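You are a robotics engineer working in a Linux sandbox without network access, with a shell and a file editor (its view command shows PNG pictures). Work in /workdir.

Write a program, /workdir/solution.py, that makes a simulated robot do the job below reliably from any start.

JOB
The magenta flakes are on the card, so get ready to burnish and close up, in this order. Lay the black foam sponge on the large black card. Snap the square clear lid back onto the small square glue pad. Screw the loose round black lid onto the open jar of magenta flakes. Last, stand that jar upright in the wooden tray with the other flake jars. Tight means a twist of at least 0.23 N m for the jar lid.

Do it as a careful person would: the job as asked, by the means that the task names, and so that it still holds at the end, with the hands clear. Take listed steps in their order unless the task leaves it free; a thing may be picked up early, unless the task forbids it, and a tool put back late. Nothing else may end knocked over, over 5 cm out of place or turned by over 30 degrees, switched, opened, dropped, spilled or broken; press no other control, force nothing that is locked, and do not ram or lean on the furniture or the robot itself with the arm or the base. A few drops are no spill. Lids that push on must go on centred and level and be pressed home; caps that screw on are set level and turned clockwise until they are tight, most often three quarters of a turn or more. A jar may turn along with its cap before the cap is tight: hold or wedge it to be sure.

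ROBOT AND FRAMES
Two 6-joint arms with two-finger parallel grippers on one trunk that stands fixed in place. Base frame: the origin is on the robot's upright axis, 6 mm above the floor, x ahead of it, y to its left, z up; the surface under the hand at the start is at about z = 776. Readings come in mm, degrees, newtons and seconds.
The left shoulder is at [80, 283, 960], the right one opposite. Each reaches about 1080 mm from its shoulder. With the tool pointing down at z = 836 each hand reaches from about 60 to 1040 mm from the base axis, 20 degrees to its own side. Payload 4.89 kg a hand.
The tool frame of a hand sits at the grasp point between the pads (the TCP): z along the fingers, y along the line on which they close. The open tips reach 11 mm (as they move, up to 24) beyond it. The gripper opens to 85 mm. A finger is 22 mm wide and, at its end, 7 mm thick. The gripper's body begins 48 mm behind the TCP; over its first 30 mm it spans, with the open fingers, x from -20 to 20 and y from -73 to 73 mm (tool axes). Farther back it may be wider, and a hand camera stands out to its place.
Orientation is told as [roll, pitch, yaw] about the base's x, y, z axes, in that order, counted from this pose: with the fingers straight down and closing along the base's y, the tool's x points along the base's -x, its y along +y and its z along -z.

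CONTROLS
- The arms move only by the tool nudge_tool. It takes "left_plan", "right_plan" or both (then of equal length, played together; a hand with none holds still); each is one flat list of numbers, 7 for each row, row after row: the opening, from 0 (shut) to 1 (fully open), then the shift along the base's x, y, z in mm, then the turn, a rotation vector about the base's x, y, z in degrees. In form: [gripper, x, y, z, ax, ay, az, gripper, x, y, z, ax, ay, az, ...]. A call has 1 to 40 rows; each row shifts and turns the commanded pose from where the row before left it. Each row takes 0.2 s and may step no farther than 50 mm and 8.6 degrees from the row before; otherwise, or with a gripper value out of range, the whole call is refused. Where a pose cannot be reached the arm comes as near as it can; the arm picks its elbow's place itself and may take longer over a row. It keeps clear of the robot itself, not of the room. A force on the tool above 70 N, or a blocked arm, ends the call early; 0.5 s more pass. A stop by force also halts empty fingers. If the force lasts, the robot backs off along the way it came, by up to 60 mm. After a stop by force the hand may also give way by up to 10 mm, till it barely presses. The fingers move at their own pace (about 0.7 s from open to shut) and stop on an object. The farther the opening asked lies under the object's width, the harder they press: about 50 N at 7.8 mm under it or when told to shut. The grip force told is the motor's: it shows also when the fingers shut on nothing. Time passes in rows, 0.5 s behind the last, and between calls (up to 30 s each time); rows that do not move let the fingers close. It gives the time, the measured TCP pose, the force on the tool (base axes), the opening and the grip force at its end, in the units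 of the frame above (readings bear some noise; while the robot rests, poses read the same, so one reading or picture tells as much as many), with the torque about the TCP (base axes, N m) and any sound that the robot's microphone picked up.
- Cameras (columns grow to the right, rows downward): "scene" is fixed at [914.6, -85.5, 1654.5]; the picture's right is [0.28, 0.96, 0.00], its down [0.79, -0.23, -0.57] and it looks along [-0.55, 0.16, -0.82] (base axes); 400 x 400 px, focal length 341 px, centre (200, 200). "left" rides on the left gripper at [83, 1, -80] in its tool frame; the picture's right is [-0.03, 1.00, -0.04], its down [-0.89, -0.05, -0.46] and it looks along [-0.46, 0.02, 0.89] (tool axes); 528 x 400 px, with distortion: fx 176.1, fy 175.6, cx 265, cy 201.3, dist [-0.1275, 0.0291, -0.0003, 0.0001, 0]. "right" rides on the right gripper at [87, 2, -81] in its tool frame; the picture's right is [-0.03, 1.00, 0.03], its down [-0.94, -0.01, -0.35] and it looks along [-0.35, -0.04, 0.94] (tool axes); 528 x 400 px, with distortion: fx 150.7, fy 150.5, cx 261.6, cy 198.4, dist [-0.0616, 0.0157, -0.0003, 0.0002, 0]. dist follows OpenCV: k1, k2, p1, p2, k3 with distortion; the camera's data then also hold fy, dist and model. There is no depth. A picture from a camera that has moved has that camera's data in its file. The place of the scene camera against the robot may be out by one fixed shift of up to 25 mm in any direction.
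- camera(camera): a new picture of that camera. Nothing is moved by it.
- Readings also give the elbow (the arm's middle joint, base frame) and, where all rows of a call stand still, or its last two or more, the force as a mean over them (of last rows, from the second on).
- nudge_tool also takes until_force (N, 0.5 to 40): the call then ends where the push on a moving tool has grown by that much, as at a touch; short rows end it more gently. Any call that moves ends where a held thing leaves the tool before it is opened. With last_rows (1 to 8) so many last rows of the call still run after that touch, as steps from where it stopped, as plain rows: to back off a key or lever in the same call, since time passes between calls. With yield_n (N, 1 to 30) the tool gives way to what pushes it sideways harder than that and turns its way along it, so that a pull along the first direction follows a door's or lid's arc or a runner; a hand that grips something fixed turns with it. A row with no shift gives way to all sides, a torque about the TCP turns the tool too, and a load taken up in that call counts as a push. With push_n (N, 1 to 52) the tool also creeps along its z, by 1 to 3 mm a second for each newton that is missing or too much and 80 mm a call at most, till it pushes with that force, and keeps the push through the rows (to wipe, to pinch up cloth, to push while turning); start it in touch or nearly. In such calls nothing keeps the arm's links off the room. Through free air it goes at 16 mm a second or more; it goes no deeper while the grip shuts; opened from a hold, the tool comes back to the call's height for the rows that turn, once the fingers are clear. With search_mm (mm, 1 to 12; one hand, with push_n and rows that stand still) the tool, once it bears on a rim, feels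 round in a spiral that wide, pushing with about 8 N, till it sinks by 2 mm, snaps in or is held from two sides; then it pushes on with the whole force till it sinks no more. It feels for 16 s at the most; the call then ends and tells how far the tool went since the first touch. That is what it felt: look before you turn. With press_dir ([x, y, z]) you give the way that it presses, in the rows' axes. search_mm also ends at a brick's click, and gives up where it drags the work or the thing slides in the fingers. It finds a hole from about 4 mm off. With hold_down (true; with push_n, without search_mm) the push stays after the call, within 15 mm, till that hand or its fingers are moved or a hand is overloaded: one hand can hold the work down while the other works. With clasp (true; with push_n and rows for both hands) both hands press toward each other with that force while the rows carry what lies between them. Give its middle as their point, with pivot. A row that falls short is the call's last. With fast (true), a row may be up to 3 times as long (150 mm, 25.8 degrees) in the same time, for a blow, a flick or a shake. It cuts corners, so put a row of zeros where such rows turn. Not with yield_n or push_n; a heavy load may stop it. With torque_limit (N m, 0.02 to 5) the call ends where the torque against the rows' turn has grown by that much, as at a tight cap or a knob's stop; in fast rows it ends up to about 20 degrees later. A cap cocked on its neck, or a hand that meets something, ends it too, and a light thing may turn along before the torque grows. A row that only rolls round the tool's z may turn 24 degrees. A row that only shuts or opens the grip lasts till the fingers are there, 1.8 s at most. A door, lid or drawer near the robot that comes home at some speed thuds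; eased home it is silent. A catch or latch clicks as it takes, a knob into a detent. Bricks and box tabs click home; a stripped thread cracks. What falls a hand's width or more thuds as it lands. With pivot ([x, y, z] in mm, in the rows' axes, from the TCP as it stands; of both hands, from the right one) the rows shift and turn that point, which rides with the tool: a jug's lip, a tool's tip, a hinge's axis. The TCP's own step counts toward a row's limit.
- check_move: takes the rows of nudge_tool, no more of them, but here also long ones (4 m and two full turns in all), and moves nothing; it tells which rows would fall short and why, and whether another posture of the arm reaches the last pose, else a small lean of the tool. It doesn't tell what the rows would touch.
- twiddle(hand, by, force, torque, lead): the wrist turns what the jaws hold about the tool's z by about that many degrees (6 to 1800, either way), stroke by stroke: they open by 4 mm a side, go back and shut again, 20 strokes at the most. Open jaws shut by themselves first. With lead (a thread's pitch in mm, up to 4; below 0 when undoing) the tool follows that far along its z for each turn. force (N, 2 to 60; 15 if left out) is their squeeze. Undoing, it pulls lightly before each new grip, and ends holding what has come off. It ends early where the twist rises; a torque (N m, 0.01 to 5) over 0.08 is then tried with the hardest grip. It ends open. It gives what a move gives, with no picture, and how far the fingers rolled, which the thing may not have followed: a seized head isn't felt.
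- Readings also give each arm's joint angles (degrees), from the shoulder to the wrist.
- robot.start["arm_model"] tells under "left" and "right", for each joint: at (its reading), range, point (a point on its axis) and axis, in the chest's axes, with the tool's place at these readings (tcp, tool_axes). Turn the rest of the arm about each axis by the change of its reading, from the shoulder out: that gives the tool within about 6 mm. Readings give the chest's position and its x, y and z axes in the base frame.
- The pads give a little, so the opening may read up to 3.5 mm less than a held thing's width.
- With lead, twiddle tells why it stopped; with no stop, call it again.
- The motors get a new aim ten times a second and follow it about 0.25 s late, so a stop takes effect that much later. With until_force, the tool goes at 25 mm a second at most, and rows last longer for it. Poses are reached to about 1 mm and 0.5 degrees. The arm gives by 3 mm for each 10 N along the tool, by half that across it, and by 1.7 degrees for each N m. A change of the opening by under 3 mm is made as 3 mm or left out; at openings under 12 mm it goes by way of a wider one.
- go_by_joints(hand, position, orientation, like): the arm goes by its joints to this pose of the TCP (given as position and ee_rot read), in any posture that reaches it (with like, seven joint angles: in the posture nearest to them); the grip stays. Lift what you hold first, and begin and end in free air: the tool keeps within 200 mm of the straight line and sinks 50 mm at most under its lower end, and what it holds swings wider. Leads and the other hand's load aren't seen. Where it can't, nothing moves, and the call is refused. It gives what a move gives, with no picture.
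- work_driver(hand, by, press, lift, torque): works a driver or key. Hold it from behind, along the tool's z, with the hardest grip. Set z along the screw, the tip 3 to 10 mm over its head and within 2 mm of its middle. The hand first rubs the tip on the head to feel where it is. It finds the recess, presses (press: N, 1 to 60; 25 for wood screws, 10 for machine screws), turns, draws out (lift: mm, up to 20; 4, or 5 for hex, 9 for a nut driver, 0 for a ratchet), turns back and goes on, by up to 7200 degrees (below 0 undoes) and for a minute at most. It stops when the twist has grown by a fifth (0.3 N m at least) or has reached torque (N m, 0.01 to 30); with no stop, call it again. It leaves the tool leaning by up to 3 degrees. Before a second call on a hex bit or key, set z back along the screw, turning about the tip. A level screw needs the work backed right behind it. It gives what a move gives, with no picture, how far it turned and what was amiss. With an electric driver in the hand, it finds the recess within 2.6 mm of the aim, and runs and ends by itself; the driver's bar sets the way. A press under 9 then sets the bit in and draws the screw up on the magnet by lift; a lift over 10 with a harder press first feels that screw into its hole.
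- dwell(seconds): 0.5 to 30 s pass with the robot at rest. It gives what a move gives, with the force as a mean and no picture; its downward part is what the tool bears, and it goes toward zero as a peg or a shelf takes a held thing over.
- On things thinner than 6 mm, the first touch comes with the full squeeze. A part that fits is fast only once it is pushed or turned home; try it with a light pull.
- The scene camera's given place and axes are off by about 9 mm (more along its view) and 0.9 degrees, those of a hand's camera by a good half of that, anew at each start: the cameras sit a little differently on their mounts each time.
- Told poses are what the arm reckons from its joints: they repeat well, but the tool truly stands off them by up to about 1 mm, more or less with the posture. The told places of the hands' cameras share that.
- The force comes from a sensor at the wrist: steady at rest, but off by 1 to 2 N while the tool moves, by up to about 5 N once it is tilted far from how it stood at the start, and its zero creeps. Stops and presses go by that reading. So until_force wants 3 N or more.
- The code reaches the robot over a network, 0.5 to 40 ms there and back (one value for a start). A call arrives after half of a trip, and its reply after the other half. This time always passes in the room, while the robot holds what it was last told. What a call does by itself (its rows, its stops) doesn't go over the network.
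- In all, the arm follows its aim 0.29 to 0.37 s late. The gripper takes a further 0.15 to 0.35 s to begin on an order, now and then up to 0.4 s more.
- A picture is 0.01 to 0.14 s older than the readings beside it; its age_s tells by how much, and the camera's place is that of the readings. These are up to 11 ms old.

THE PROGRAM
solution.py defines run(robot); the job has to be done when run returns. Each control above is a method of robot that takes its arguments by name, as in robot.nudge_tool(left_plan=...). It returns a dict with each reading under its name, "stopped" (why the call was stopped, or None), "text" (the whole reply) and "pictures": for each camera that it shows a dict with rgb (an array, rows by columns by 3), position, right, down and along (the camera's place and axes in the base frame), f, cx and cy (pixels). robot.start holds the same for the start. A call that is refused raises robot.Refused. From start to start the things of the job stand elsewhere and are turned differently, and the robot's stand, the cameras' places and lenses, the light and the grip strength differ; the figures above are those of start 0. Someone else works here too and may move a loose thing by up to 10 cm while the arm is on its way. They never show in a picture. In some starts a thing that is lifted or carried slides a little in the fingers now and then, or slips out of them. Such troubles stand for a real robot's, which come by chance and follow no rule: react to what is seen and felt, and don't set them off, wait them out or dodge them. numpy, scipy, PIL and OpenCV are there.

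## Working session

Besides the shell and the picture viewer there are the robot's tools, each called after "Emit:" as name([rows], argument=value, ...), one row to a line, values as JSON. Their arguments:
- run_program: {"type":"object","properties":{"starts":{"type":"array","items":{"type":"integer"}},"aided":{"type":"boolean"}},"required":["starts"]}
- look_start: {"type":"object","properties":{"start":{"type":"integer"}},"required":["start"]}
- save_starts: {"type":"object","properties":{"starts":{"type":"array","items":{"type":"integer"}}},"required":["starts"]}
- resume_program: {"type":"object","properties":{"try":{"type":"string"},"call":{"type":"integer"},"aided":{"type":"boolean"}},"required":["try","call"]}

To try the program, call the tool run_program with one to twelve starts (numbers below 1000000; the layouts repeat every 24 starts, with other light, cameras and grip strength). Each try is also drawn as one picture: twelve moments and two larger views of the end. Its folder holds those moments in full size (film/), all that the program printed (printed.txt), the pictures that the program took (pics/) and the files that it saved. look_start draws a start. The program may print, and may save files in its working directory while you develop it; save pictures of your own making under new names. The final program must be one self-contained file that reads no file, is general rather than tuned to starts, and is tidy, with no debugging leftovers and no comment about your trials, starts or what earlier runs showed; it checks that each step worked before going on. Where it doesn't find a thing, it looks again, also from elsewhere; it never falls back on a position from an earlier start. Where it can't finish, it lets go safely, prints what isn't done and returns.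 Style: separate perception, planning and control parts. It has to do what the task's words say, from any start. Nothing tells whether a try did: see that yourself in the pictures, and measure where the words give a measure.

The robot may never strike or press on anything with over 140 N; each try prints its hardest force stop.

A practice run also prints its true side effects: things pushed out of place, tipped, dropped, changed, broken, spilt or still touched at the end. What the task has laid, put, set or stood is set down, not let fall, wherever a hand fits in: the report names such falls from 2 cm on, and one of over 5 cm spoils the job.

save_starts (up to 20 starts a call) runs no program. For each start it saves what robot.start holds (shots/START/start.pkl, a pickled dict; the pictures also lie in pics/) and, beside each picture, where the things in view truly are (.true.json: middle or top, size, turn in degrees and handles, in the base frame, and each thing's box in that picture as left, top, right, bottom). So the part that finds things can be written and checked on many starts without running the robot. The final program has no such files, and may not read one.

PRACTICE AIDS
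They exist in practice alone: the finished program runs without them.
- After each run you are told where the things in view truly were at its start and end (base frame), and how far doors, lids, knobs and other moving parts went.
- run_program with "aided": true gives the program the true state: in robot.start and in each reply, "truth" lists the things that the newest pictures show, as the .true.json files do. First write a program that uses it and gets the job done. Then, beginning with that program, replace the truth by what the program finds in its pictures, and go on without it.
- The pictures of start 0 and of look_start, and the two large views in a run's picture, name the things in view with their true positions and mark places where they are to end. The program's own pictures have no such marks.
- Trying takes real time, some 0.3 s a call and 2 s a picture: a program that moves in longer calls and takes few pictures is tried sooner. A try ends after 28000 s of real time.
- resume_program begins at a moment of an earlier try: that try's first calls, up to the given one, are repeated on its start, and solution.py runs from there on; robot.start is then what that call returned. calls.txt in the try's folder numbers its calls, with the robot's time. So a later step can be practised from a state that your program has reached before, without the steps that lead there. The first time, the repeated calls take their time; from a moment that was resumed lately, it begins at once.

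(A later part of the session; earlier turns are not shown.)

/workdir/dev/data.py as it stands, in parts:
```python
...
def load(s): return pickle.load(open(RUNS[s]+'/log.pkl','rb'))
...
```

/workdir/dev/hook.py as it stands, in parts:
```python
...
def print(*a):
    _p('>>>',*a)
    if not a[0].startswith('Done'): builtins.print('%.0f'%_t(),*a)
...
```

```bash
cd /workdir; ls runs/021_start13 runs/021_start13/film | head -40; cat runs/021_start17/debug.txt | cut -c1-220 | head -150
```

```text
runs/021_start13:
calls.txt
debug.txt
film
film.png
log.pkl
pics
printed.txt
solution.py

runs/021_start13/film:
00_0s.png
01_24s.png
02_50s.png
03_76s.png
04_103s.png
05_143s.png
06_171s.png
07_220s.png
08_276s.png
09_343s.png
10_428s.png
11_514s.png
  37.9 candidates  V16 black card [640.00,0.00] 530.00 -> [<black card [653.6 -82.4] y90.0 s1.000 q0.91>] 
  52.1   play right 36 {'until_force': 4.0} stopped in row 26  | P([ 580.2 -190.4  800.5] 10.1 [0.2 0.2]) F[-0.1 -0.3  1.3] tw0.01 w20.4 sq0.1  
  52.1 touch  right P([ 580.6 -190.4    0. ] 10.2 [0. 0.]) 45 -> -0.38 
  70.7 calibrate Camera(mount=array([-6. ,  4.8,  1.5,  0. , -0.4,  0.2]), white=array([254. , 251.2, 242.3], dtype=float32)) V4 [ 580.6 -190.4] 775.62 -> 0.79 
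  92.5   play left 36 {'until_force': 4.0} stopped in row 27  | P([580.8  24.9 799.7] -25.4 [-0.   0.2]) F[-0.1  0.   1.9] tw0.02 w20.4 sq0.0  
  92.5 touch  left P([580.6  25.6   0. ] -25.3 [0. 0.]) 45 -> -1.16 
 111.2 calibrate Camera(mount=array([-1.5,  1.8, -4.6,  0. ,  0.6,  0. ]), white=array([243. , 248. , 247.8], dtype=float32)) V4 [580.6  25.6] 774.84 -> 0.68 
 111.2 candidates  V16 black card [640.00,0.00] 530.00 -> [<black card [659.6 -88.4] y90.0 s1.000 q0.93>] 
 111.2 candidates  V16 wooden tray [640.00,0.00] 530.00 -> [<wooden tray [475.9 370.6] y36.0 s1.000 q0.87>] 
 111.2 candidates  V16 black lid [640.00,0.00] 530.00 -> [<black lid [412.5 -72.5] y0.0 s1.000 q0.98>,<black lid [962.5 252.5] y0.0 s1.000 q0.67>,<black lid [825. 190.] y0.0 s1.000 q0.60>,<black lid [235. -65.] y0.0 s1.0
 111.2 candidates  V16 open jar [640.00,0.00] 530.00 -> [<open jar [358.  170.5] y0.0 s1.000 q0.96>,<open jar [735.5 -57. ] y0.0 s1.000 q0.55>,<open jar [ 918. -102.] y0.0 s1.000 q0.36>] 
 111.2 candidates  V16 glue pad [640.00,0.00] 530.00 -> [<glue pad [ 319.2 -195.7] y6.4 s1.000 q0.76>] 
 111.2 candidates  V16 sponge [640.00,0.00] 530.00 -> [<sponge [822.8 190.3] y116.5 s1.000 q0.89>,<sponge [ 215.3 -314.7] y42.4 s1.000 q0.60>,<sponge [232.8 335.3] y137.6 s1.000 q0.57>] 
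 111.2 candidates  V16 clear lid [640.00,0.00] 530.00 -> [<clear lid [ 400. -306.] y0.0 s1.000 q3.02>,<clear lid [380. 406.] y0.0 s1.000 q1.54>,<clear lid [318. 172.] y0.0 s1.000 q1.50>,<clear lid [448. -52.] y0.0 s1.000
 111.2 >>> Done: look over the bench.
 137.0 search V2 [822.8 190.3] -> [<sponge [823.2 190.7] y116.5 s1.000 q0.93>]
 137.0 locate  sponge -> [<sponge [824.9 190. ] y-60.1 s1.025 q0.93>,V2] TRUE [825.0, 190.0, 789.0] yNone tNone 
 137.0 lies_on_card V2 <sponge [824.9 190. ] y-60.1 s1.025 q0.93> 772.23 -> False 
 148.8   play left 36 {'until_force': 4.0} stopped in row 17  | P([825.1 190.3 814.5] -60.1 [0.1 0.2]) F[0.  0.  1.5] tw0.04 w34.4 sq0.4  
 148.8 touch  left P([824.9 190.    0. ] -60.1 [-0. -0.]) 45 -> 18.49 
 152.6 take left sponge 776.23 -> None | P([825.3 190.2 816.1] -60.1 [-0.4  0.2]) F[ 0.1 -0.5  0.4] tw0.00 w6.0 sq5.7  TRUE [825.0, 190.0, 789.0] yNone tNone 
 154.0   play left 2 {}  | P([825.2 190.2 850.6] -60.1 [-0.4  0.2]) F[-0.1 -0.7 -0.2] tw0.01 w6.0 sq5.9  TRUE [825.0, 190.0, 823.0] yNone tNone 
 158.4   play left 17 {}  | P([660.4 -88.3 850.2] -60.1 [-0.3  0.2]) F[ 0.6 -0.7  0.6] tw0.02 w6.0 sq6.0  TRUE [661.0, -88.0, 823.0] yNone tNone 
 159.6   play left 1 {}  | P([659.4 -88.2 851.5] -60.1 [-0.3  0.2]) F[ 0.5 -0.6  0.5] tw0.02 w6.0 sq5.9  TRUE [659.0, -88.0, 824.0] yNone tNone 
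 160.9   play left 1 {}  | P([659.4 -88.2 851.4] -60.1 [-0.4  0.2]) F[ 0.5 -0.5  0.4] tw0.02 w6.0 sq5.8  TRUE [659.0, -88.0, 824.0] yNone tNone 
 163.7   play left 9 {'until_force': 3.0}  | P([660.  -88.5 815.9] -60.1 [-0.4  0.2]) F[ 0.  -0.7  0.4] tw0.04 w6.0 sq5.4  TRUE [660.0, -88.0, 789.0] yNone tNone 
 178.5 lies_on_card V2 <sponge [659.9 -88.7] y-60.1 s1.000 q0.00> 772.23 -> True 
 178.5 search V2 [659.9 -88.7] -> [<sponge [660.2 -88.3] y127.1 s1.000 q0.89>]
 178.5 is_in_place V2 <sponge [659.9 -88.7] y-60.1 s1.000 q0.00> 772.23 -> True 
 178.5 >>> Done: lay the sponge on the card.
 192.8 search V2 [ 319.2 -195.7] -> [<glue pad [ 318.7 -196.2] y6.4 s1.000 q0.91>]
 192.8 locate  glue pad -> [<glue pad [ 318.9 -196. ] y7.6 s0.989 q0.91>,V2] TRUE [318.0, -196.0, 780.0] y-173.0 t0 [773.0, 788.0]
 201.5 search V2 [ 400. -306.] -> [<clear lid [ 399.7 -310.3] y37.9 s1.000 q0.71>]
 201.5 locate  clear lid -> [<clear lid [ 399.2 -310.4] y38.1 s1.000 q0.71>,V2] TRUE [399.0, -310.0, 779.0] y-142.0 t0 [773.0, 785.0]
 216.0   play right 33 {'until_force': 4.0} stopped in row 22  | P([ 400.1 -310.6  794.4] 38.0 [-0.2 -0.3]) F[ 0.5 -0.3  1.1] tw-0.00 w48.8 sq0.1  
 216.0 touch  right P([ 399.2 -310.4  792.2] 38.1 [0. 0.]) 39.00 -> 0.40 
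 221.9 take right clear lid 772.63 -> None | P([ 399.8 -310.6  798.6] 38.5 [0.  0.1]) F[ 0.2 -0.7  0.3] tw-0.01 w34.8 sq31.7  TRUE [399.0, -311.0, 779.0] y-142.0 t0 [773.0, 786.0]
 223.3   play right 2 {}  | P([ 399.6 -310.6  837.7] 38.5 [0.  0.1]) F[ 0.5 -0.5 -0.5] tw-0.02 w34.8 sq31.4  TRUE [399.0, -311.0, 818.0] y-142.0 t0 [812.0, 825.0]
 225.5 LOST stopped in row 9 (right hand): the held thing left the tool; the commanded pose is now the measured one | P([ 390.2 -172.8  836.6] 17.5 [-0.1 -0.1]) F[ 0.1 -0.7  0. ] tw-0.02 w29.2 sq0.0  TRUE [390.0, -179.0,
 225.5 MOVE FAIL right P([ 390.8 -172.7  837.2] 17.8 [0. 0.]) | P([ 390.2 -172.8  836.6] 17.5 [-0.1 -0.1]) F[ 0.1 -0.7  0. ] tw-0.02 w29.2 sq0.0  [17.9, 5.8, 0.0, 135.2, 141.1, 90.1, 0.4]
 225.5 >>> Trouble while trying to snap the clear lid onto the glue pad: the clear lid has slipped out of the fingers.
 239.5 search V2 [ 318.9 -196. ] -> [<glue pad [ 318.4 -196.4] y6.4 s1.000 q0.88>]
 239.5 locate  glue pad -> [<glue pad [ 319.  -195.9] y7.6 s0.989 q0.88>,V2] TRUE [318.0, -196.0, 780.0] y-173.0 t0 [773.0, 788.0]
 247.8 search V2 [ 390.3 -172.8] -> [<clear lid [ 390.  -179.1] y18.9 s1.000 q0.74>]
 247.8 locate  clear lid -> [<clear lid [ 390.2 -179. ] y18.5 s0.998 q0.74>,V2] TRUE [390.0, -179.0, 779.0] y-162.0 t0 [773.0, 785.0]
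 261.5   play right 33 {'until_force': 4.0} stopped in row 22  | P([ 390.6 -178.6  794.4] 18.5 [-0.   0.1]) F[ 0.5 -0.5  0.9] tw0.00 w48.4 sq0.8  
 261.5 touch  right P([ 390.2 -179.   792.2] 18.5 [0. 0.]) 39.00 -> 0.46 
 267.4 take right clear lid 772.69 -> None | P([ 390.  -178.7  799.4] 18.5 [-0.2 -0.4]) F[-0.1 -0.5  0. ] tw-0.01 w34.8 sq31.0  TRUE [389.0, -179.0, 779.0] y-161.0 t0 [773.0, 785.0]
 268.9   play right 2 {}  | P([ 389.9 -179.   838.1] 18.5 [-0.2 -0.4]) F[ 0.5 -0.6 -0.2] tw-0.01 w34.8 sq31.7  TRUE [389.0, -179.0, 818.0] y-162.0 t0 [811.0, 824.0]
 270.1   play right 1 {}  | P([ 390.8 -172.3  837.7] 18.0 [-0.2  0.2]) F[-0.1 -0.8  0.2] tw0.00 w34.8 sq31.4  TRUE [390.0, -172.0, 817.0] y-162.0 t0 [811.0, 824.0]
 271.3   play right 1 {}  | P([ 390.9 -172.4  837.8] 17.4 [0.4 0. ]) F[ 0.4 -1.   0.1] tw-0.00 w34.8 sq31.8  TRUE [390.0, -172.0, 817.0] y-163.0 t1 [811.0, 824.0]
 272.6   play right 1 {}  | P([ 390.8 -172.3  837.8] 18.0 [-0.1  0.1]) F[ 0.4 -0.7  0.3] tw0.00 w34.8 sq32.3  TRUE [390.0, -172.0, 817.0] y-162.0 t0 [811.0, 824.0]
 272.6 search V1 [ 319.  -195.9] -> [<glue pad [ 319.4 -195.5] y6.4 s1.000 q0.94>]
 272.6 is_in_place V1 <glue pad [ 319.  -195.9] y7.6 s0.989 q0.88> 772.23 -> True 
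 274.5   play right 4 {}  | P([ 319.4 -196.5  837.3] 7.6 [-0.1 -0.1]) F[ 0.5 -0.3  0.1] tw-0.01 w34.8 sq31.1  TRUE [319.0, -197.0, 817.0] y-172.0 t0 [811.0, 823.0]
 275.7   play right 1 {}  | P([ 319.4 -196.5  838.4] 7.6 [-0.1 -0.1]) F[ 0.7 -0.4 -0.4] tw-0.01 w34.8 sq31.4  TRUE [319.0, -197.0, 818.0] y-172.0 t0 [812.0, 824.0]
 276.9   play right 1 {}  | P([ 318.6 -195.4  838.2] 7.6 [-0.1 -0.1]) F[ 0.4 -0.5  0.2] tw0.01 w34.8 sq31.5  TRUE [318.0, -195.0, 818.0] y-172.0 t0 [812.0, 824.0]
 280.9   play right 24 {'until_force': 4.0} stopped in row 17  | P([ 318.8 -195.2  808.1] 7.6 [-0.1 -0.1]) F[ 0.2 -0.6  0.2] tw-0.00 w34.8 sq31.6  TRUE [318.0, -195.0, 788.0] y-172.0 t0 [782.0, 794.0]
 280.9 lower_load  right -> 9.16 
 282.6   play right 0 {'push_n': 10, 'search_mm': 5} stopped in row 2 ( | P([ 318.6 -195.2  805. ] 7.6 [-0.1 -0.1]) F[-0.1 -0.8  0.8] tw0.01 w34.8 sq31.8 snap TRUE [318.0, -195.0, 785.0] y-172.0 t0 [779.0, 791.0]
 295.6 search V2 [ 319.  -195.9] -> [<covered glue pad [ 318.6 -195. ] y6.4 s1.000 q0.91>]
 295.6 locate  covered glue pad -> [<covered glue pad [ 318.4 -195.3] y7.4 s0.988 q0.91>,V2] TRUE [318.0, -195.0, 780.0] y-173.0 t0 [773.0, 788.0]
 309.6   play right 32 {'until_force': 4.0} stopped in row 13  | P([ 319.2 -195.   815.1] 7.1 [0.3 0.3]) F[0.5 0.1 0.7] tw-0.01 w0.0 sq41.6  
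 309.6 touch  right P([ 318.4 -195.3  792.2] 7.4 [0. 0.]) 38.70 -> 17.97 
 311.0 >>> Done: snap the clear lid onto the glue pad.
 324.2 search V2 [358.  170.5] -> [<open jar [358.5 171. ] y0.0 s1.000 q0.97>]
 324.2 locate  open jar -> [<open jar [358.6 170.8] y2.3 s0.988 q0.97>,V2] TRUE [359.0, 171.0, 786.0] y-60.0 t0 [773.0, 800.0]
 333.2 search V2 [412.5 -72.5] -> [<black lid [412.5 -72.5] y0.0 s1.000 q0.97>]
 333.2 locate  black lid -> [<black lid [412.3 -72.6] y2.4 s0.995 q0.97>,V2] TRUE [412.0, -73.0, 778.0] y-96.0 t0 [773.0, 784.0]
 346.6   play left 33 {'until_force': 4.0} stopped in row 23  | P([412.2 -72.5 791.9] -42.3 [0.1 0. ]) F[0.8 0.3 0.6] tw0.02 w56.4 sq0.2  
 346.6 touch  left P([412.3 -72.6 792.2] -42.6 [0. 0.]) 39.00 -> -0.48 
 352.5 take left black lid 771.75 -> None | P([412.1 -72.7 796.1] -42.3 [-0.4  0.1]) F[-0.6 -0.4  0.5] tw0.03 w41.6 sq50.1  TRUE [412.0, -73.0, 778.0] y-96.0 t0 [773.0, 784.0]
 353.9   play left 2 {}  | P([411.9 -72.6 835.8] -42.3 [-0.4  0.1]) F[ 0.7 -0.6  0.1] tw0.01 w41.6 sq51.2  TRUE [412.0, -73.0, 818.0] y-96.0 t0 [813.0, 824.0]
 357.1   play left 11 {}  | P([435.8 142.9 835.6] -19.8 [0.1 0.1]) F[ 0.4 -1.2  0.4] tw0.02 w41.6 sq51.2  TRUE [436.0, 143.0, 818.0] y-73.0 t1 [812.0, 823.0]
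 357.1 search V1 [358.6 170.8] -> [<open jar [359.1 171.3] y0.0 s1.000 q0.97>]
 357.1 is_in_place V1 <open jar [358.6 170.8] y2.3 s0.988 q0.97> 772.23 -> True 
 359.3   play left 5 {}  | P([359.1 170.4 835.7] -12.8 [-0.1  0. ]) F[-0.1 -0.4  0.2] tw0.03 w41.2 sq49.4  TRUE [359.0, 171.0, 823.0] y-68.0 t1 [817.0, 828.0]
 360.5   play left 1 {}  | P([359.5 171.4 835.8] -12.8 [-0.1  0. ]) F[ 0.5 -0.9  0.7] tw0.04 w41.2 sq49.3  TRUE [360.0, 171.0, 823.0] y-68.0 t1 [817.0, 828.0]
 361.7   play left 1 {}  | P([358.3 170.6 835.8] -12.8 [-0.1  0. ]) F[ 0.4 -0.7  0.5] tw0.01 w41.2 sq49.8  TRUE [359.0, 171.0, 823.0] y-68.0 t1 [817.0, 828.0]
 365.1   play left 24 {'until_force': 4.0} stopped in row 14  | P([358.3 170.6 811.6] -12.8 [-0.1  0.1]) F[ 0.6 -0.8  0.1] tw0.03 w41.2 sq49.1  TRUE [358.0, 171.0, 799.0] y-68.0 t1 [793.0, 804.0]
 365.1 lower_load  left -> 15.02 
 382.3   play left 0 {'push_n': 10, 'search_mm': 5}  | P([362.7 167.4 811.6] -12.4 [0.1 0.2]) F[0.8 1.5 8.8] tw-0.03 w41.2 sq49.8  TRUE [363.0, 167.0, 798.0] y-68.0 t0 [793.0, 804.0]
 383.7   play left 2 {}  | P([361.1 167.6 811.7] -12.4 [0.  0.2]) F[ 0.1 -0.7  0.2] tw0.03 w41.2 sq49.3  TRUE [361.0, 167.0, 798.0] y-68.0 t0 [793.0, 804.0]
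 396.5 search V2 [358.6 170.8] -> [<shut jar [361.1 168.3] y0.0 s1.000 q0.96>]
 396.5 locate  shut jar -> [<shut jar [361.7 167.5] y1.0 s1.006 q0.96>,V2] TRUE [362.0, 167.0, 786.0] y-60.0 t0 [773.0, 800.0]
 409.3   play left 39 {'until_force': 4.0} stopped in row 13  | P([361.6 167.5 827.2] -14.2 [ 0.4 -0. ]) F[ 0.2 -0.3  1.5] tw0.01 w25.2 sq0.5  
 409.3 touch  left P([361.7 167.5 792.2] -14.0 [0. 0.]) 51.00 -> 30.33 
 422.5   play left 33 {'until_force': 4.0} stopped in row 23  | P([361.3 167.6 792.1] 90.1 [-0.2  0.1]) F[ 1.  -0.8  0.9] tw0.02 w56.0 sq0.0  
 422.5 touch  left P([361.7 167.5   0. ] 90.0 [0. 0.]) 39.00 -> -0.39 
 428.4 take left shut jar 771.84 -> None | P([361.7 167.7 817.1] 89.9 [-0.1  0. ]) F[ 0.1 -0.3  0.2] tw0.01 w42.0 sq51.3  TRUE [362.0, 167.0, 786.0] y-60.0 t0 [773.0, 800.0]
 429.7   play left 1 {'push_n': 25}  | P([362.1 167.5 816.9] 89.9 [-0.1  0. ]) F[-4.7  2.2 25.8] tw0.01 w42.0 sq51.2  TRUE [362.0, 167.0, 786.0] y-60.0 t0 [773.0, 800.0]
 433.1   play left 12 {'push_n': 25, 'torque_limit': 0.25}  | P([362.4 167.  815.4] -130.2 [-0.3  0.1]) F[-2.7 -2.6 25.1] tw0.03 w42.0 sq51.5  TRUE [363.0, 167.0, 786.0] y-60.0 t0 [773.0, 800.0]
 435.1   play left 5 {}  | P([362.3 167.  815.5] -130.2 [-0.2  0.2]) F[ 1.2 -0.7  3.2] tw-0.01 w42.0 sq51.3  TRUE [363.0, 167.0, 786.0] y-60.0 t0 [773.0, 800.0]
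 447.7   play left 0 {}  | P([361.2 166.9 815.9] 89.8 [-0.  -0.3]) F[ 0.8  0.4 -0.1] tw0.01 w42.0 sq50.5  TRUE [362.0, 167.0, 786.0] y-60.0 t0 [773.0, 800.0]
 448.9   play left 1 {'push_n': 25}  | P([361.5 166.7 815.7] 89.8 [-0.  -0.4]) F[-4.1  2.9 23.4] tw-0.00 w42.0 sq51.1  TRUE [362.0, 167.0, 786.0] y-60.0 t0 [773.0, 800.0]
 451.9   play left 8 {'push_n': 25, 'torque_limit': 0.25}  | P([364.  165.2 814.9] -60.0 [-0.5 -0.5]) F[ 2.  -3.6 26.1] tw0.07 w42.0 sq51.3  TRUE [365.0, 164.0, 786.0] y-92.0 t0 [773.0, 800.0]
 454.0   play left 5 {}  | P([362.2 167.3 815.2] -60.0 [ 0.1 -0.4]) F[ 0.5 -0.9  3.2] tw0.03 w42.0 sq50.9  TRUE [363.0, 167.0, 787.0] y-92.0 t1 [773.0, 800.0]
 454.0 take left shut jar 771.84 -> None | P([362.2 167.3 815.2] -60.0 [ 0.1 -0.4]) F[ 0.5 -0.9  3.2] tw0.03 w42.0 sq50.9  TRUE [363.0, 167.0, 787.0] y-92.0 t1 [773.0, 800.0]
 455.4   play left 2 {}  | P([361.4 167.5 853.6] -59.9 [ 0.3 -0.3]) F[ 0.1  0.  -0.6] tw-0.02 w42.0 sq50.7  TRUE [362.0, 167.0, 825.0] y-92.0 t1 [811.0, 839.0]
 458.6   play left 11 {}  | P([479.5   1.1 854.7] -40.1 [0.3 0. ]) F[ 0.1 -0.8 -0.2] tw0.01 w42.0 sq50.3  TRUE [480.0, 1.0, 826.0] y-72.0 t1 [812.0, 840.0]
 459.9   play left 1 {}  | P([479.    0.7 854.5] -40.1 [-0.3 -0.4]) F[ 0.3 -0.1 -0.3] tw0.01 w42.0 sq50.8  TRUE [480.0, 0.0, 826.0] y-72.0 t0 [812.0, 839.0]
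 461.1   play left 1 {}  | P([479.1   1.6 854.4] -40.1 [-0.2  0.1]) F[ 0.5 -0.1 -0.3] tw0.00 w42.0 sq50.9  TRUE [480.0, 1.0, 826.0] y-72.0 t1 [812.0, 840.0]
 469.6   play left 4 {}  | P([478.7  19.8 856.9] -40.0 [-29.8   0.2]) F[ 3.2 -0.2 -1.8] tw-0.03 w42.0 sq50.8  TRUE [479.0, 5.0, 832.0] y-70.0 t29 [809.0, 856.0]
 470.8   play left 1 {}  | P([479.2  21.8 857. ] -40.0 [-29.7   0.1]) F[ 2.5 -0.3 -1.3] tw-0.03 w42.0 sq50.9  TRUE [480.0, 7.0, 832.0] y-70.0 t29 [809.0, 856.0]
 472.0   play left 1 {}  | P([478.7  20.8 856.9] -40.1 [-30.4  -0.2]) F[ 2.6  0.  -1.6] tw-0.04 w42.0 sq50.8  TRUE [480.0, 6.0, 832.0] y-70.0 t30 [809.0, 856.0]
 476.9   play right 11 {'until_force': 6.0}  | P([478.6 -10.6 829.2] -90.1 [60.1 -0.1]) F[ 0.5 -1.5 -1.8] tw0.14 w62.0 sq0.1  
 479.7   play left 1 {}  | P([478.3  20.4 856.5] -40.7 [-30.2   0. ]) F[ 0.4  0.4 -0.8] tw0.14 w42.0 sq50.6  TRUE [479.0, 5.0, 832.0] y-70.0 t30 [808.0, 856.0]
 481.0   play left 1 {}  | P([478.4  20.9 856.3] -42.6 [-30.5   0.1]) F[-0.6 -0.8 -1. ] tw0.15 w42.0 sq50.7  TRUE [479.0, 6.0, 832.0] y-70.0 t30 [808.0, 856.0]
 482.2   play left 1 {}  | P([478.5  20.6 856.4] -44.2 [-30.3   0.2]) F[-0.2  0.  -0.5] tw0.17 w42.0 sq50.4  TRUE [479.0, 5.0, 832.0] y-70.0 t30 [808.0, 856.0]
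 483.4   play left 1 {}  | P([478.   20.6 856.4] -45.8 [-30.3  -0.1]) F[ 0.5  0.3 -1.2] tw0.14 w42.0 sq50.4  TRUE [479.0, 5.0, 832.0] y-70.0 t30 [808.0, 856.0]
 484.6   play left 1 {}  | P([478.2  21.  856.5] -47.0 [-30.3  -0.2]) F[-0.6 -1.3 -0.3] tw0.22 w42.0 sq51.2  TRUE [479.0, 6.0, 832.0] y-70.0 t30 [808.0, 856.0]
 485.9   play left 1 {}  | P([478.4  20.7 856.4] -48.5 [-30.5   0.1]) F[-0.5  0.1 -1.1] tw0.25 w42.0 sq51.0  TRUE [479.0, 5.0, 832.0] y-70.0 t30 [808.0, 856.0]
 487.1   play left 1 {}  | P([478.   20.7 856.4] -50.4 [-30.3   0.2]) F[ 1.2  0.1 -1.3] tw0.28 w42.0 sq50.4  TRUE [479.0, 6.0, 832.0] y-70.0 t30 [808.0, 856.0]
 488.3   play left 1 {}  | P([478.2  20.5 856.4] -51.9 [-30.2  -0.1]) F[ 0.3 -0.1 -0.7] tw0.29 w42.0 sq50.5  TRUE [479.0, 5.0, 832.0] y-70.0 t30 [808.0, 856.0]
 489.6   play left 1 {}  | P([478.2  20.6 856.4] -52.6 [-30.4  -0.1]) F[-0.2 -0.9 -0.8] tw0.31 w42.0 sq50.0  TRUE [479.0, 5.0, 832.0] y-70.0 t30 [808.0, 856.0]
 490.8   play left 1 {}  | P([478.7  20.7 856.7] -54.6 [-30.3   0.1]) F[ 0.7 -0.1 -1.5] tw0.34 w42.0 sq50.8  TRUE [479.0, 6.0, 832.0] y-70.0 t30 [809.0, 856.0]
 492.0   play left 1 {}  | P([478.3  20.8 856.6] -56.5 [-30.2  -0.1]) F[ 2.5  0.5 -1.4] tw0.36 w42.0 sq50.5  TRUE [479.0, 6.0, 832.0] y-70.0 t30 [809.0, 856.0]
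 493.2   play left 1 {}  | P([478.4  21.  856.2] -58.1 [-30.5   0.1]) F[ 3.  -0.7 -0.7] tw0.37 w42.0 sq51.1  TRUE [479.0, 6.0, 832.0] y-70.0 t30 [808.0, 856.0]
 494.5   play left 1 {}  | P([478.4  20.9 856.5] -59.3 [-30.4  -0. ]) F[ 2.9 -0.6 -1.2] tw0.40 w42.0 sq50.8  TRUE [479.0, 6.0, 832.0] y-70.0 t30 [808.0, 856.0]
 495.7   play left 1 {}  | P([478.2  20.2 856.7] -60.5 [-30.2  -0.1]) F[ 3.   1.6 -1. ] tw0.39 w42.0 sq50.4  TRUE [479.0, 5.0, 832.0] y-70.0 t30 [809.0, 856.0]
 496.9   play left 1 {}  | P([478.1  20.9 856.5] -62.2 [-30.5   0.1]) F[ 4.5 -0.3 -0.5] tw0.39 w42.0 sq50.0  TRUE [479.0, 6.0, 832.0] y-70.0 t30 [808.0, 856.0]
 498.2   play left 1 {}  | P([478.3  20.9 856.1] -63.9 [-30.3   0.2]) F[ 3.4 -0.2  1.3] tw0.41 w42.0 sq50.0  TRUE [479.0, 6.0, 832.0] y-70.0 t30 [808.0, 855.0]
 498.2 >>> The jar's lid is turned to 0.43 N m.
 509.5   play left 4 {}  | P([478.4   1.1 853.9] -64.0 [-0.2  0. ]) F[ 0.1 -0.7 -0.3] tw0.02 w42.0 sq50.7  TRUE [479.0, 0.0, 825.0] y-73.0 t1 [812.0, 839.0]
 510.7   play left 1 {}  | P([479.5   0.8 855.1] -60.0 [ 0.3 -0.1]) F[-0.3 -0.6  0.2] tw0.01 w42.0 sq51.3  TRUE [480.0, 0.0, 827.0] y-69.0 t1 [813.0, 841.0]
 512.0   play left 1 {}  | P([478.2   1.1 854.2] -60.0 [-0.3 -0.4]) F[ 0.1 -0.2 -0.1] tw-0.00 w42.0 sq50.6  TRUE [479.0, 0.0, 826.0] y-69.0 t0 [812.0, 839.0]
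 513.2   play left 1 {}  | P([479.2   0.8 855. ] -60.0 [ 0.2 -0.6]) F[-0.6 -0.2 -0.5] tw-0.00 w42.0 sq50.6  TRUE [480.0, 0.0, 827.0] y-69.0 t1 [813.0, 840.0]
 518.1   play left 24 {'until_force': 4.0} stopped in row 22  | P([479.8   1.5 815. ] -60.0 [ 0.2 -0.6]) F[ 0.3 -0.3 -0.1] tw0.02 w42.0 sq50.3  TRUE [481.0, 1.0, 787.0] y-69.0 t1 [773.0, 801.0]
 518.1 lower_load  left -> -0.59 
 521.0 >>> Done: screw the black lid onto the jar.
 532.2 search V2 [475.9 370.6] -> [<wooden tray [473.7 371.5] y36.0 s1.000 q0.86>]
 532.2 locate  wooden tray -> [<wooden tray [472.5 371.5] y36.1 s1.007 q0.86>,V2] TRUE [473.0, 371.0, 777.0] y36.0 tNone 
 532.2 search V2 [472.5 371.5] -> [<shut jar [425.8 337.2] y0.0 s1.000 q0.20>]
 532.2 holds_shut_jar V2 <wooden tray [472.5 371.5] y36.1 s1.007 q0.86> 772.23 -> False 
 532.2 tray_pose  <wooden tray [472.5 371.5] y36.1 s1.007 q0.86> A913 772.23 -> [P([512.3 384.2 797.2] -4.5 [-0. -0.]),37.07] 
 543.4 search V2 [480.    1.6] -> [<shut jar [480.    1.6] y0.0 s1.000 q0.96>]
 543.4 locate  shut jar -> [<shut jar [480.6   1.2] y3.4 s0.990 q0.96>,V2] TRUE [481.0, 1.0, 786.0] y-70.0 t0 [773.0, 800.0]
 558.2   play left 33 {'until_force': 4.0} stopped in row 22  | P([480.6   1.5 792. ] -4.3 [-0.1 -0.1]) F[ 0.3 -0.4  0.3] tw-0.00 w55.2 sq0.2  
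 558.2 touch  left P([480.6   1.2   0. ] -4.5 [-0. -0.]) 39.00 -> -0.65 
 563.6 take left shut jar 771.58 -> None | P([479.9   0.4 815.6] -4.8 [ 0.3 -0.2]) F[-0.2  0.1 -0.9] tw-0.01 w42.0 sq51.0  TRUE [480.0, 0.0, 786.0] y-70.0 t0 [773.0, 800.0]
 565.0   play left 2 {}  | P([479.8   0.4 854.9] -4.8 [ 0.3 -0.2]) F[-0.2  0.  -0.7] tw-0.01 w42.0 sq50.8  TRUE [481.0, 0.0, 826.0] y-70.0 t0 [812.0, 839.0]
 570.0   play left 20 {}  | P([593.5 376.3 854.6] -4.8 [ 0.2 -0.2]) F[ 0.  -0.7 -0.3] tw-0.00 w42.0 sq51.4  TRUE [594.0, 377.0, 826.0] y-70.0 t0 [812.0, 839.0]
 571.2   play left 1 {}  | P([594.9 378.3 855.6] -4.3 [-0.2  0.3]) F[ 0.5 -0.4 -0.8] tw0.01 w42.0 sq51.6  TRUE [595.0, 378.0, 826.0] y-69.0 t1 [813.0, 840.0]
 572.5   play left 1 {}  | P([594.4 376.4 855.6] -4.3 [-0.3 -0.2]) F[-0.1 -0.5 -0.9] tw0.02 w42.0 sq50.9  TRUE [595.0, 376.0, 826.0] y-69.0 t0 [813.0, 840.0]
 572.5 is_bare_wood V1 [512.3 384.2] 772.23 -> True 
 574.5   play left 5 {}  | P([512.2 384.3 854.7] -4.8 [0.2 0.1]) F[ 0.2  0.1 -0.4] tw0.01 w42.0 sq51.2  TRUE [513.0, 385.0, 825.0] y-70.0 t0 [812.0, 839.0]
 575.8   play left 1 {}  | P([512.3 384.3 854.6] -4.3 [0.2 0.1]) F[ 0.   0.1 -0.3] tw0.01 w42.0 sq51.4  TRUE [513.0, 385.0, 825.0] y-69.0 t0 [812.0, 839.0]
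 577.0   play left 1 {}  | P([512.5 384.5 855.7] -4.3 [-0.3  0.1]) F[ 0.  -0.1 -0.6] tw0.00 w42.0 sq50.7  TRUE [513.0, 384.0, 826.0] y-69.0 t1 [813.0, 840.0]
 581.6   play left 24 {'until_force': 4.0} stopped in row 20  | P([512.4 384.4 819.7] -4.3 [-0.3  0.1]) F[ 0.4 -1.   1.3] tw0.03 w42.0 sq51.0  TRUE [513.0, 384.0, 790.0] y-69.0 t0 [777.0, 804.0]
 581.6 lower_load  left -> 3.45 
```

View /workdir/runs/021_start17/film.png

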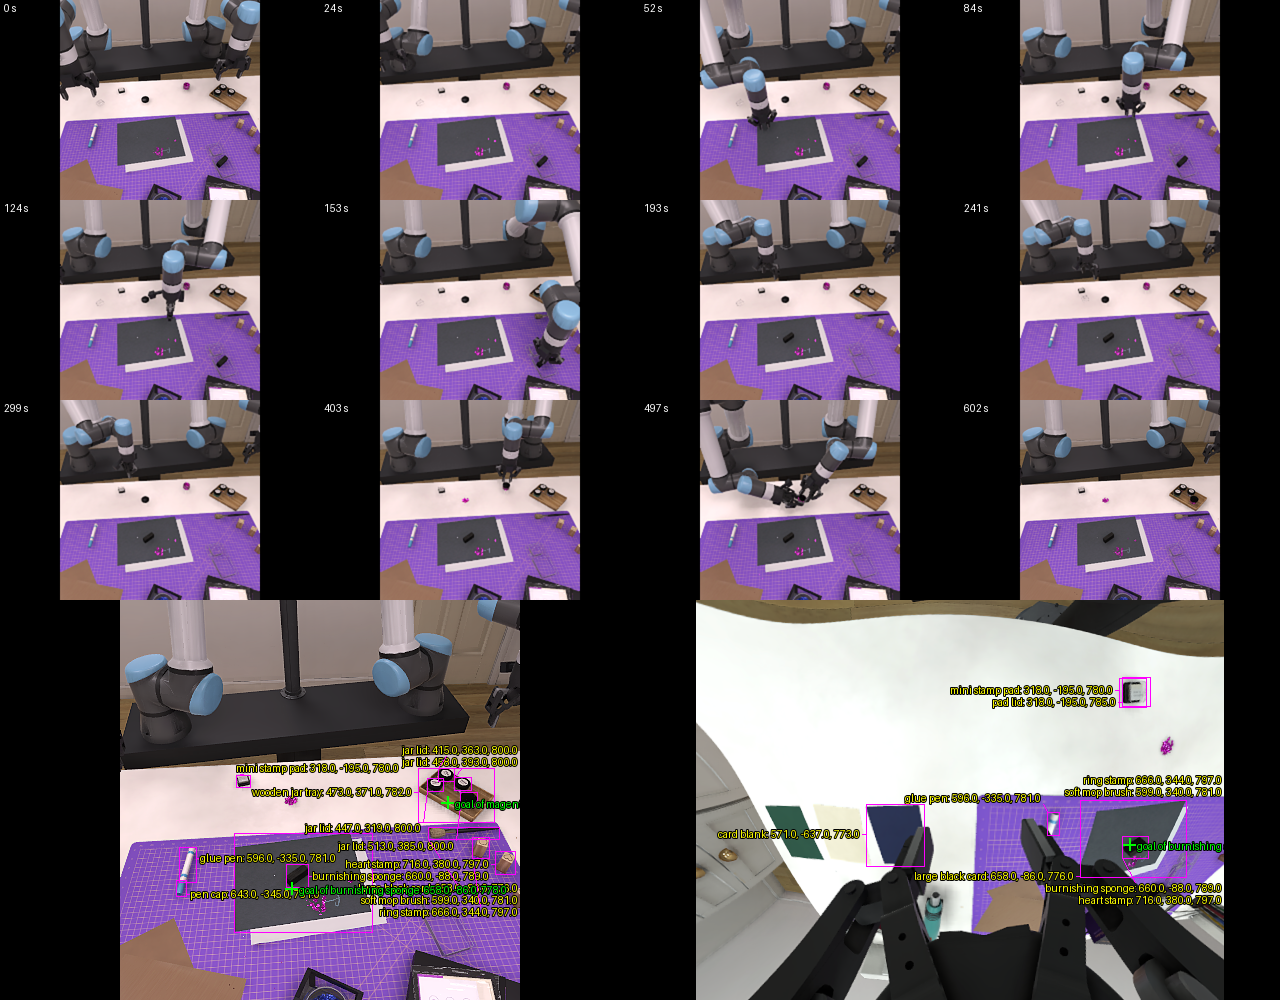

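```bash
cd /workdir; for s in 24 25 26 28 30 31 37 39; do echo "== $s"; grep -E "INJECT|spot_near|>>>|LOST" runs/022_start$s/debug.txt | cut -c1-230 | grep -v sponge | head -9; done; ls shots | tr '\n' ' '
```

```text
== 24
 117.3 >>> Done: look over the bench.
 166.7 LOST None | P([625.4  15.4 868.4] -53.7 [-0.2  0.2]) F[ 0.   0.3 -1.3] tw-0.00 w8.2 sq0.1  TRUE [628.0, 25.0, 789.0] yNone tNone 
 235.0 LOST stopped in row 11 (right hand): the held thing left the tool; the commanded pose is now the measured one | P([ 319.7 -201.7  838.6] 44.4 [0.1 0.2]) F[ 0.2 -0.5  0.3] tw0.01 w29.6 sq0.1  TRUE [323.0, -214.0, 787.0] y-62
 235.0 >>> Trouble while trying to snap the clear lid onto the glue pad: the clear lid has slipped out of the fingers.
 250.7 spot_near V2 <clear lid [ 319.6 -201.7] y44.4 s1.000 q0.00> 773.39 -> <clear lid [ 323.3 -214. ] y28.4 s1.000 q0.29> 
 368.9 >>> Done: snap the clear lid onto the glue pad.
 421.6 INJECT black lid 10 TRUE [358.0, 116.0, 779.0] y63.0 t180 [773.0, 784.0]
 423.6 LOST None | P([366.3 174.  853.8] -26.6 [ 0.2 -0.1]) F[-0.1  0.8 -0.6] tw0.00 w0.0 sq27.3  TRUE [358.0, 116.0, 779.0] y63.0 t180 [773.0, 784.0]
 423.6 >>> Trouble while trying to screw the black lid onto the jar: the black lid has slipped out of the fingers.
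== 25
 106.5 >>> Done: look over the bench.
 152.9 LOST None | P([707.9 160.1 880.8] -56.0 [-0.   0.4]) F[ 0.4 -0.2 -0.3] tw0.00 w8.4 sq0.1  TRUE [714.0, 168.0, 800.0] yNone tNone 
 260.5 INJECT clear lid 24 TRUE [226.0, -175.0, 792.0] y-44.0 t180 [786.0, 798.0]
 262.1 LOST None | P([ 263.5 -142.5  865.3] 27.1 [ 0.1 -0.3]) F[-0.1  0.2 -0.3] tw-0.02 w30.0 sq0.0  TRUE [226.0, -175.0, 792.0] y-44.0 t180 [786.0, 798.0]
 262.1 >>> Trouble while trying to snap the clear lid onto the glue pad: the clear lid has slipped out of the fingers.
 274.5 spot_near V2 <clear lid [ 263.6 -142.4] y27.1 s1.000 q0.00> 785.44 -> <clear lid [ 227.3 -173.8] y47.4 s1.000 q0.51> 
 338.8 >>> Trouble while trying to snap the clear lid onto the glue pad: the clear lid did not settle on the glue pad.
 418.2 >>> Trouble while trying to snap the clear lid onto the glue pad: the clear lid did not settle on the glue pad.
 497.9 >>> Trouble while trying to snap the clear lid onto the glue pad: the clear lid did not settle on the glue pad.
== 26
 114.4 >>> Done: look over the bench.
 166.3 LOST None | P([720.1 -90.7 868.5] -52.7 [-0.1  0.2]) F[-0.2 -0.3  0. ] tw-0.01 w8.0 sq0.1  TRUE [712.0, -86.0, 790.0] yNone tNone 
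 235.8 INJECT clear lid 26 TRUE [515.0, -276.0, 780.0] y-176.0 t180 [774.0, 787.0]
 237.3 LOST None | P([ 450.1 -271.2  854.4] -12.2 [-0.1  0. ]) F[ 0.7 -0.3  0. ] tw-0.01 w30.0 sq0.0  TRUE [515.0, -276.0, 780.0] y-176.0 t180 [774.0, 787.0]
 237.3 >>> Trouble while trying to snap the clear lid onto the glue pad: the clear lid has slipped out of the fingers.
 250.2 spot_near V2 <clear lid [ 450.1 -271.2] y-12.2 s1.000 q0.00> 773.42 -> None 
 347.1 >>> Trouble while trying to snap the clear lid onto the glue pad: the clear lid did not settle on the glue pad.
 430.6 >>> Trouble while trying to snap the clear lid onto the glue pad: the clear lid did not settle on the glue pad.
 509.9 >>> Trouble while trying to snap the clear lid onto the glue pad: the clear lid did not settle on the glue pad.
== 28
 107.4 >>> Done: look over the bench.
 151.6 LOST None | P([747.9 271.1 883.8] -53.2 [0. 0.]) F[ 0.1  0.2 -0.2] tw0.01 w8.5 sq0.0  TRUE [775.0, 295.0, 801.0] yNone tNone 
 265.2 INJECT clear lid 32 TRUE [343.0, -54.0, 795.0] y177.0 t180 [789.0, 801.0]
 266.7 LOST None | P([347.8  15.9 869.3] 88.9 [ 0.2 -0.1]) F[-0.3  0.3 -0.4] tw-0.02 w29.9 sq0.0  TRUE [343.0, -54.0, 795.0] y177.0 t180 [789.0, 801.0]
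 266.7 >>> Trouble while trying to snap the clear lid onto the glue pad: the clear lid has slipped out of the fingers.
 279.1 spot_near V2 <clear lid [347.8  16. ] y88.9 s1.000 q0.00> 788.64 -> None 
 369.7 >>> Trouble while trying to snap the clear lid onto the glue pad: the clear lid did not settle on the glue pad.
 453.6 >>> Trouble while trying to snap the clear lid onto the glue pad: the clear lid did not settle on the glue pad.
 534.1 >>> Trouble while trying to snap the clear lid onto the glue pad: the clear lid did not settle on the glue pad.
== 30
 108.6 >>> Done: look over the bench.
 158.6 LOST None | P([627.1 -30.7 885.2] -58.3 [-0.1 -0.2]) F[-0.4  0.2 -0.4] tw-0.03 w8.4 sq0.0  TRUE [631.0, -20.0, 805.0] yNone tNone 
 229.3 INJECT clear lid 6 TRUE [330.0, -97.0, 796.0] y-92.0 t0 [790.0, 802.0]
 230.8 LOST None | P([311.  -43.7 870.4] -4.1 [-0.4  0.2]) F[ 0.8 -0.1 -0.1] tw0.01 w30.0 sq0.1  TRUE [330.0, -97.0, 796.0] y-92.0 t0 [790.0, 802.0]
 230.8 >>> Trouble while trying to snap the clear lid onto the glue pad: the clear lid has slipped out of the fingers.
 243.0 spot_near V2 <clear lid [310.9 -43.9] y-4.1 s1.000 q0.00> 789.67 -> <clear lid [329.6 -82.2] y0.0 s1.000 q0.26> 
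 349.4 >>> Done: snap the clear lid onto the glue pad.
 399.1 INJECT black lid 7 TRUE [416.0, -28.0, 795.0] y2.0 t180 [790.0, 801.0]
 400.8 LOST None | P([454.1  17.8 867.8] -24.9 [ 0.  -0.2]) F[-0.4 -0.7  0.4] tw-0.04 w0.0 sq37.3  TRUE [416.0, -28.0, 795.0] y2.0 t180 [790.0, 801.0]
== 31
 111.0 >>> Done: look over the bench.
 160.3 LOST None | P([692.9 127.2 878.4] -51.1 [0.4 0.2]) F[-0.1  0.2 -0.4] tw-0.02 w8.8 sq0.0  TRUE [696.0, 138.0, 799.0] yNone tNone 
 272.8 LOST stopped in row 4 (right hand): the held thing left the tool; the commanded pose is now the measured one | P([ 395.4 -293.5  849.1] 27.3 [-0.2  0.2]) F[ 0.3  0.  -0.9] tw-0.02 w29.2 sq0.0  TRUE [395.0, -294.0, 790.0] y-
 272.8 >>> Trouble while trying to snap the clear lid onto the glue pad: the clear lid has slipped out of the fingers.
 287.2 spot_near V2 <clear lid [ 395.3 -293.6] y27.3 s1.000 q0.00> 783.29 -> <clear lid [ 396.  -293.9] y28.4 s1.000 q0.72> 
 367.0 >>> Done: snap the clear lid onto the glue pad.
 417.8 INJECT black lid 1 TRUE [230.0, 166.0, 789.0] y150.0 t180 [784.0, 795.0]
 419.8 LOST None | P([262.9 112.  863. ] -41.0 [0.3 0. ]) F[ 0.1  0.4 -0.2] tw-0.02 w0.0 sq62.6  TRUE [230.0, 166.0, 789.0] y150.0 t180 [784.0, 795.0]
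 419.8 >>> Trouble while trying to screw the black lid onto the jar: the black lid has slipped out of the fingers.
== 37
 112.3 >>> Done: look over the bench.
 164.3 LOST None | P([769.2 -13.5 883.9] -51.6 [0. 0.]) F[-0.2  0.4  0.1] tw-0.01 w9.2 sq0.0  TRUE [775.0, -7.0, 806.0] yNone tNone 
 237.0 INJECT clear lid 27 TRUE [429.0, -129.0, 814.0] y-24.0 t90 [790.0, 837.0]
 238.6 LOST None | P([ 408.7 -138.   870.3] -16.4 [ 0.3 -0.3]) F[-0.1  0.3 -0.4] tw-0.03 w30.0 sq0.1  TRUE [429.0, -129.0, 814.0] y-24.0 t90 [790.0, 837.0]
 238.6 >>> Trouble while trying to snap the clear lid onto the glue pad: the clear lid has slipped out of the fingers.
 251.2 spot_near V2 <clear lid [ 408.8 -137.9] y-16.4 s1.000 q0.00> 789.20 -> None 
 413.3 >>> Trouble while trying to snap the clear lid onto the glue pad: the clear lid is not to be found.
 523.1 >>> Trouble while trying to snap the clear lid onto the glue pad: the clear lid is not to be found.
 642.2 >>> Trouble while trying to snap the clear lid onto the glue pad: the clear lid is not to be found.
== 39
 111.1 >>> Done: look over the bench.
 156.0 LOST None | P([692.2 158.6 872.6] -57.4 [ 0.2 -0.1]) F[ 0.1  0.2 -0.7] tw-0.01 w8.6 sq0.2  TRUE [696.0, 167.0, 795.0] yNone tNone 
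 268.1 INJECT clear lid 19 
 269.9 LOST None | P([ 368.8 -288.5  860. ] 23.6 [-0.1  0.2]) F[-0.3 -0.2 -0.3] tw0.01 w30.4 sq0.1  
 269.9 >>> Trouble while trying to snap the clear lid onto the glue pad: the clear lid has slipped out of the fingers.
 284.0 spot_near V2 <clear lid [ 368.7 -288.5] y23.6 s1.000 q0.00> 778.86 -> <clear lid [ 347.4 -244.9] y33.2 s1.000 q0.53> 
 348.5 >>> Trouble while trying to snap the clear lid onto the glue pad: the clear lid did not settle on the glue pad.
 426.6 >>> Trouble while trying to snap the clear lid onto the glue pad: the clear lid did not settle on the glue pad.
 511.4 >>> Trouble while trying to snap the clear lid onto the glue pad: the clear lid did not settle on the glue pad.
0 1 10 11 12 13 14 15 16 17 18 19 2 24 25 26 27 28 29 3 30 31 32 33 34 35 36 37 38 39 4 40 41 42 43 5 6 7 8 9 
```

```bash
cd /workdir; python - <<'E'
import json,glob,re
rows={}
for d in sorted(glob.glob('shots/*'),key=lambda d:int(d.split('/')[1])):
    T={}
    for f in glob.glob(d+'/pics/*.true.json'):
        J=json.load(open(f))
        J=J if isinstance(J,list) else J.get('things',J)
        for t in J:
            if t['name']=='jar lid' and t['foot_top_z'][0]>795: continue
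            T[t['name']]=t
    print(d[6:],' '.join('%s(%d,%d)t%s'%(n[:7].replace(' ',''),*T[n].get('centre',T[n].get('top'))[:2],T[n].get('tilt')) for n in ('pad lid','mini stamp pad','jar lid','magenta flake jar','wooden jar tray','burnishing sponge','large black card') if n in T))
E
```

```text
0 minist(311,-191)t0 jarlid(364,304)t0 magenta(365,173)t0 wooden(311,327)tNone burnish(742,281)tNone largeb(610,-14)tNone
1 padlid(352,-281)t0 minist(255,-130)t0 magenta(375,69)t0 wooden(388,374)tNone burnish(756,257)tNone largeb(611,-31)tNone
2 padlid(524,-374)t0 minist(435,-264)t0 jarlid(527,-144)t0 magenta(448,103)t0 wooden(423,369)tNone burnish(901,171)tNone largeb(772,-125)tNone
3 padlid(377,-311)t0 minist(357,-140)t0 magenta(318,5)t0 wooden(284,141)tNone burnish(774,223)tNone largeb(623,-62)tNone
4 minist(360,34)t0 magenta(455,-24)t0 wooden(337,225)tNone burnish(759,296)tNone largeb(628,0)tNone
5 padlid(423,-280)t0 minist(297,-154)t0 magenta(528,39)t0 wooden(474,254)t0 burnish(853,232)tNone largeb(685,-44)tNone
6 minist(311,-44)t0 magenta(454,18)t0 wooden(308,397)tNone burnish(768,227)tNone largeb(612,-56)tNone
7 minist(461,-354)t0 magenta(262,113)t0 wooden(335,224)tNone burnish(755,283)tNone largeb(633,-16)tNone
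8 padlid(531,-410)t0 minist(501,-287)t0 jarlid(562,-166)t0 magenta(590,202)t0 wooden(593,364)t0 burnish(969,105)tNone largeb(807,-175)tNone
9 padlid(336,-294)t0 minist(434,-92)t0 magenta(263,-8)t0 wooden(281,134)tNone burnish(733,256)tNone largeb(591,-34)tNone
10 padlid(400,-306)t0 minist(401,-366)t0 jarlid(398,-72)t0 magenta(481,-122)t0 wooden(436,270)t0 burnish(789,223)tNone largeb(644,-66)tNone
11 minist(323,-222)t0 jarlid(697,528)t0 magenta(478,273)t0 wooden(334,126)tNone burnish(815,260)tNone largeb(658,-22)tNone
12 minist(339,58)t0 jarlid(403,-19)t0 magenta(374,-83)t0 wooden(434,344)tNone burnish(817,241)tNone largeb(648,-34)tNone
13 padlid(514,-301)t0 minist(393,-131)t0 jarlid(511,-70)t0 magenta(572,-86)t0 wooden(476,310)t0 burnish(880,251)tNone largeb(755,-47)tNone
14 padlid(440,-265)t0 minist(336,-330)t0 jarlid(668,530)t0 magenta(461,225)t0 wooden(423,447)t0 burnish(802,286)tNone largeb(673,-10)tNone
15 minist(371,-298)t0 magenta(244,213)t0 wooden(338,361)tNone burnish(762,290)tNone largeb(610,5)tNone
16 padlid(355,-225)t0 minist(271,-169)t0 magenta(451,4)t0 wooden(303,224)tNone burnish(751,314)tNone largeb(613,22)tNone
17 minist(318,-196)t0 jarlid(744,462)t0 magenta(359,171)t0 wooden(473,371)t0 burnish(825,190)tNone largeb(658,-86)tNone
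18 padlid(449,-175)t0 minist(358,-213)t0 jarlid(422,56)t0 magenta(439,154)t0 wooden(387,379)tNone burnish(772,398)tNone largeb(665,93)tNone
19 padlid(506,-283)t0 minist(416,-181)t0 jarlid(488,-58)t0 magenta(450,50)t0 wooden(493,224)t0 burnish(841,282)tNone largeb(731,-22)tNone
24 minist(311,-191)t0 jarlid(361,357)t0 magenta(365,173)t0 wooden(311,327)tNone burnish(742,281)tNone largeb(610,-14)tNone
25 minist(255,-130)t0 magenta(375,69)t0 wooden(388,374)tNone burnish(756,257)tNone largeb(611,-31)tNone
26 padlid(524,-374)t0 minist(435,-264)t0 jarlid(527,-144)t0 magenta(448,103)t0 wooden(423,369)t0 burnish(901,171)tNone largeb(772,-125)tNone
27 minist(357,-140)t0 magenta(318,5)t0 wooden(284,141)tNone burnish(774,223)tNone largeb(623,-62)tNone
28 padlid(395,-248)t0 minist(360,34)t0 jarlid(383,-18)t0 magenta(455,-24)t0 wooden(337,225)tNone burnish(759,296)tNone largeb(628,0)tNone
29 padlid(423,-280)t0 minist(297,-153)t0 magenta(528,39)t0 wooden(474,254)t0 burnish(853,232)tNone largeb(685,-44)tNone
30 padlid(352,-284)t0 minist(311,-44)t0 magenta(454,18)t0 wooden(308,397)tNone burnish(768,227)tNone largeb(612,-56)tNone
31 padlid(396,-294)t0 minist(461,-354)t0 magenta(262,113)t0 wooden(335,224)tNone burnish(755,283)tNone largeb(633,-16)tNone
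32 padlid(531,-410)t0 minist(501,-287)t0 jarlid(562,-166)t0 magenta(590,202)t0 wooden(593,364)t0 burnish(969,105)tNone largeb(807,-175)tNone
33 minist(435,-92)t0 magenta(263,-8)t0 wooden(281,134)tNone burnish(733,256)tNone largeb(591,-34)tNone
34 minist(401,-366)t0 jarlid(666,475)t0 magenta(481,-121)t0 wooden(436,270)tNone burnish(789,223)tNone largeb(644,-66)tNone
35 minist(323,-222)t0 jarlid(697,528)t0 magenta(478,273)t0 wooden(334,126)tNone burnish(815,260)tNone largeb(658,-22)tNone
36 padlid(367,-256)t0 minist(339,58)t0 jarlid(482,378)t0 magenta(374,-83)t0 wooden(434,344)tNone burnish(817,241)tNone largeb(648,-34)tNone
37 padlid(514,-301)t0 minist(393,-131)t0 jarlid(511,-70)t0 magenta(572,-86)t0 wooden(476,310)t0 burnish(880,251)tNone largeb(755,-47)tNone
38 minist(336,-330)t0 jarlid(668,530)t0 magenta(461,225)t0 wooden(423,447)tNone burnish(802,286)tNone largeb(673,-10)tNone
39 minist(371,-298)t0 wooden(338,361)tNone burnish(762,290)tNone largeb(610,5)tNone
40 minist(271,-169)t0 magenta(451,4)t0 wooden(303,224)tNone burnish(751,314)tNone largeb(613,22)tNone
41 padlid(399,-310)t0 minist(318,-196)t0 jarlid(457,393)t0 magenta(359,171)t0 wooden(473,371)t0 burnish(825,190)tNone largeb(658,-86)tNone
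42 minist(358,-213)t0 jarlid(619,649)t0 magenta(439,154)t0 wooden(387,379)tNone burnish(772,398)tNone largeb(665,93)tNone
43 padlid(506,-283)t0 minist(416,-181)t0 magenta(450,50)t0 wooden(493,224)t0 burnish(841,282)tNone largeb(731,-22)tNone
```

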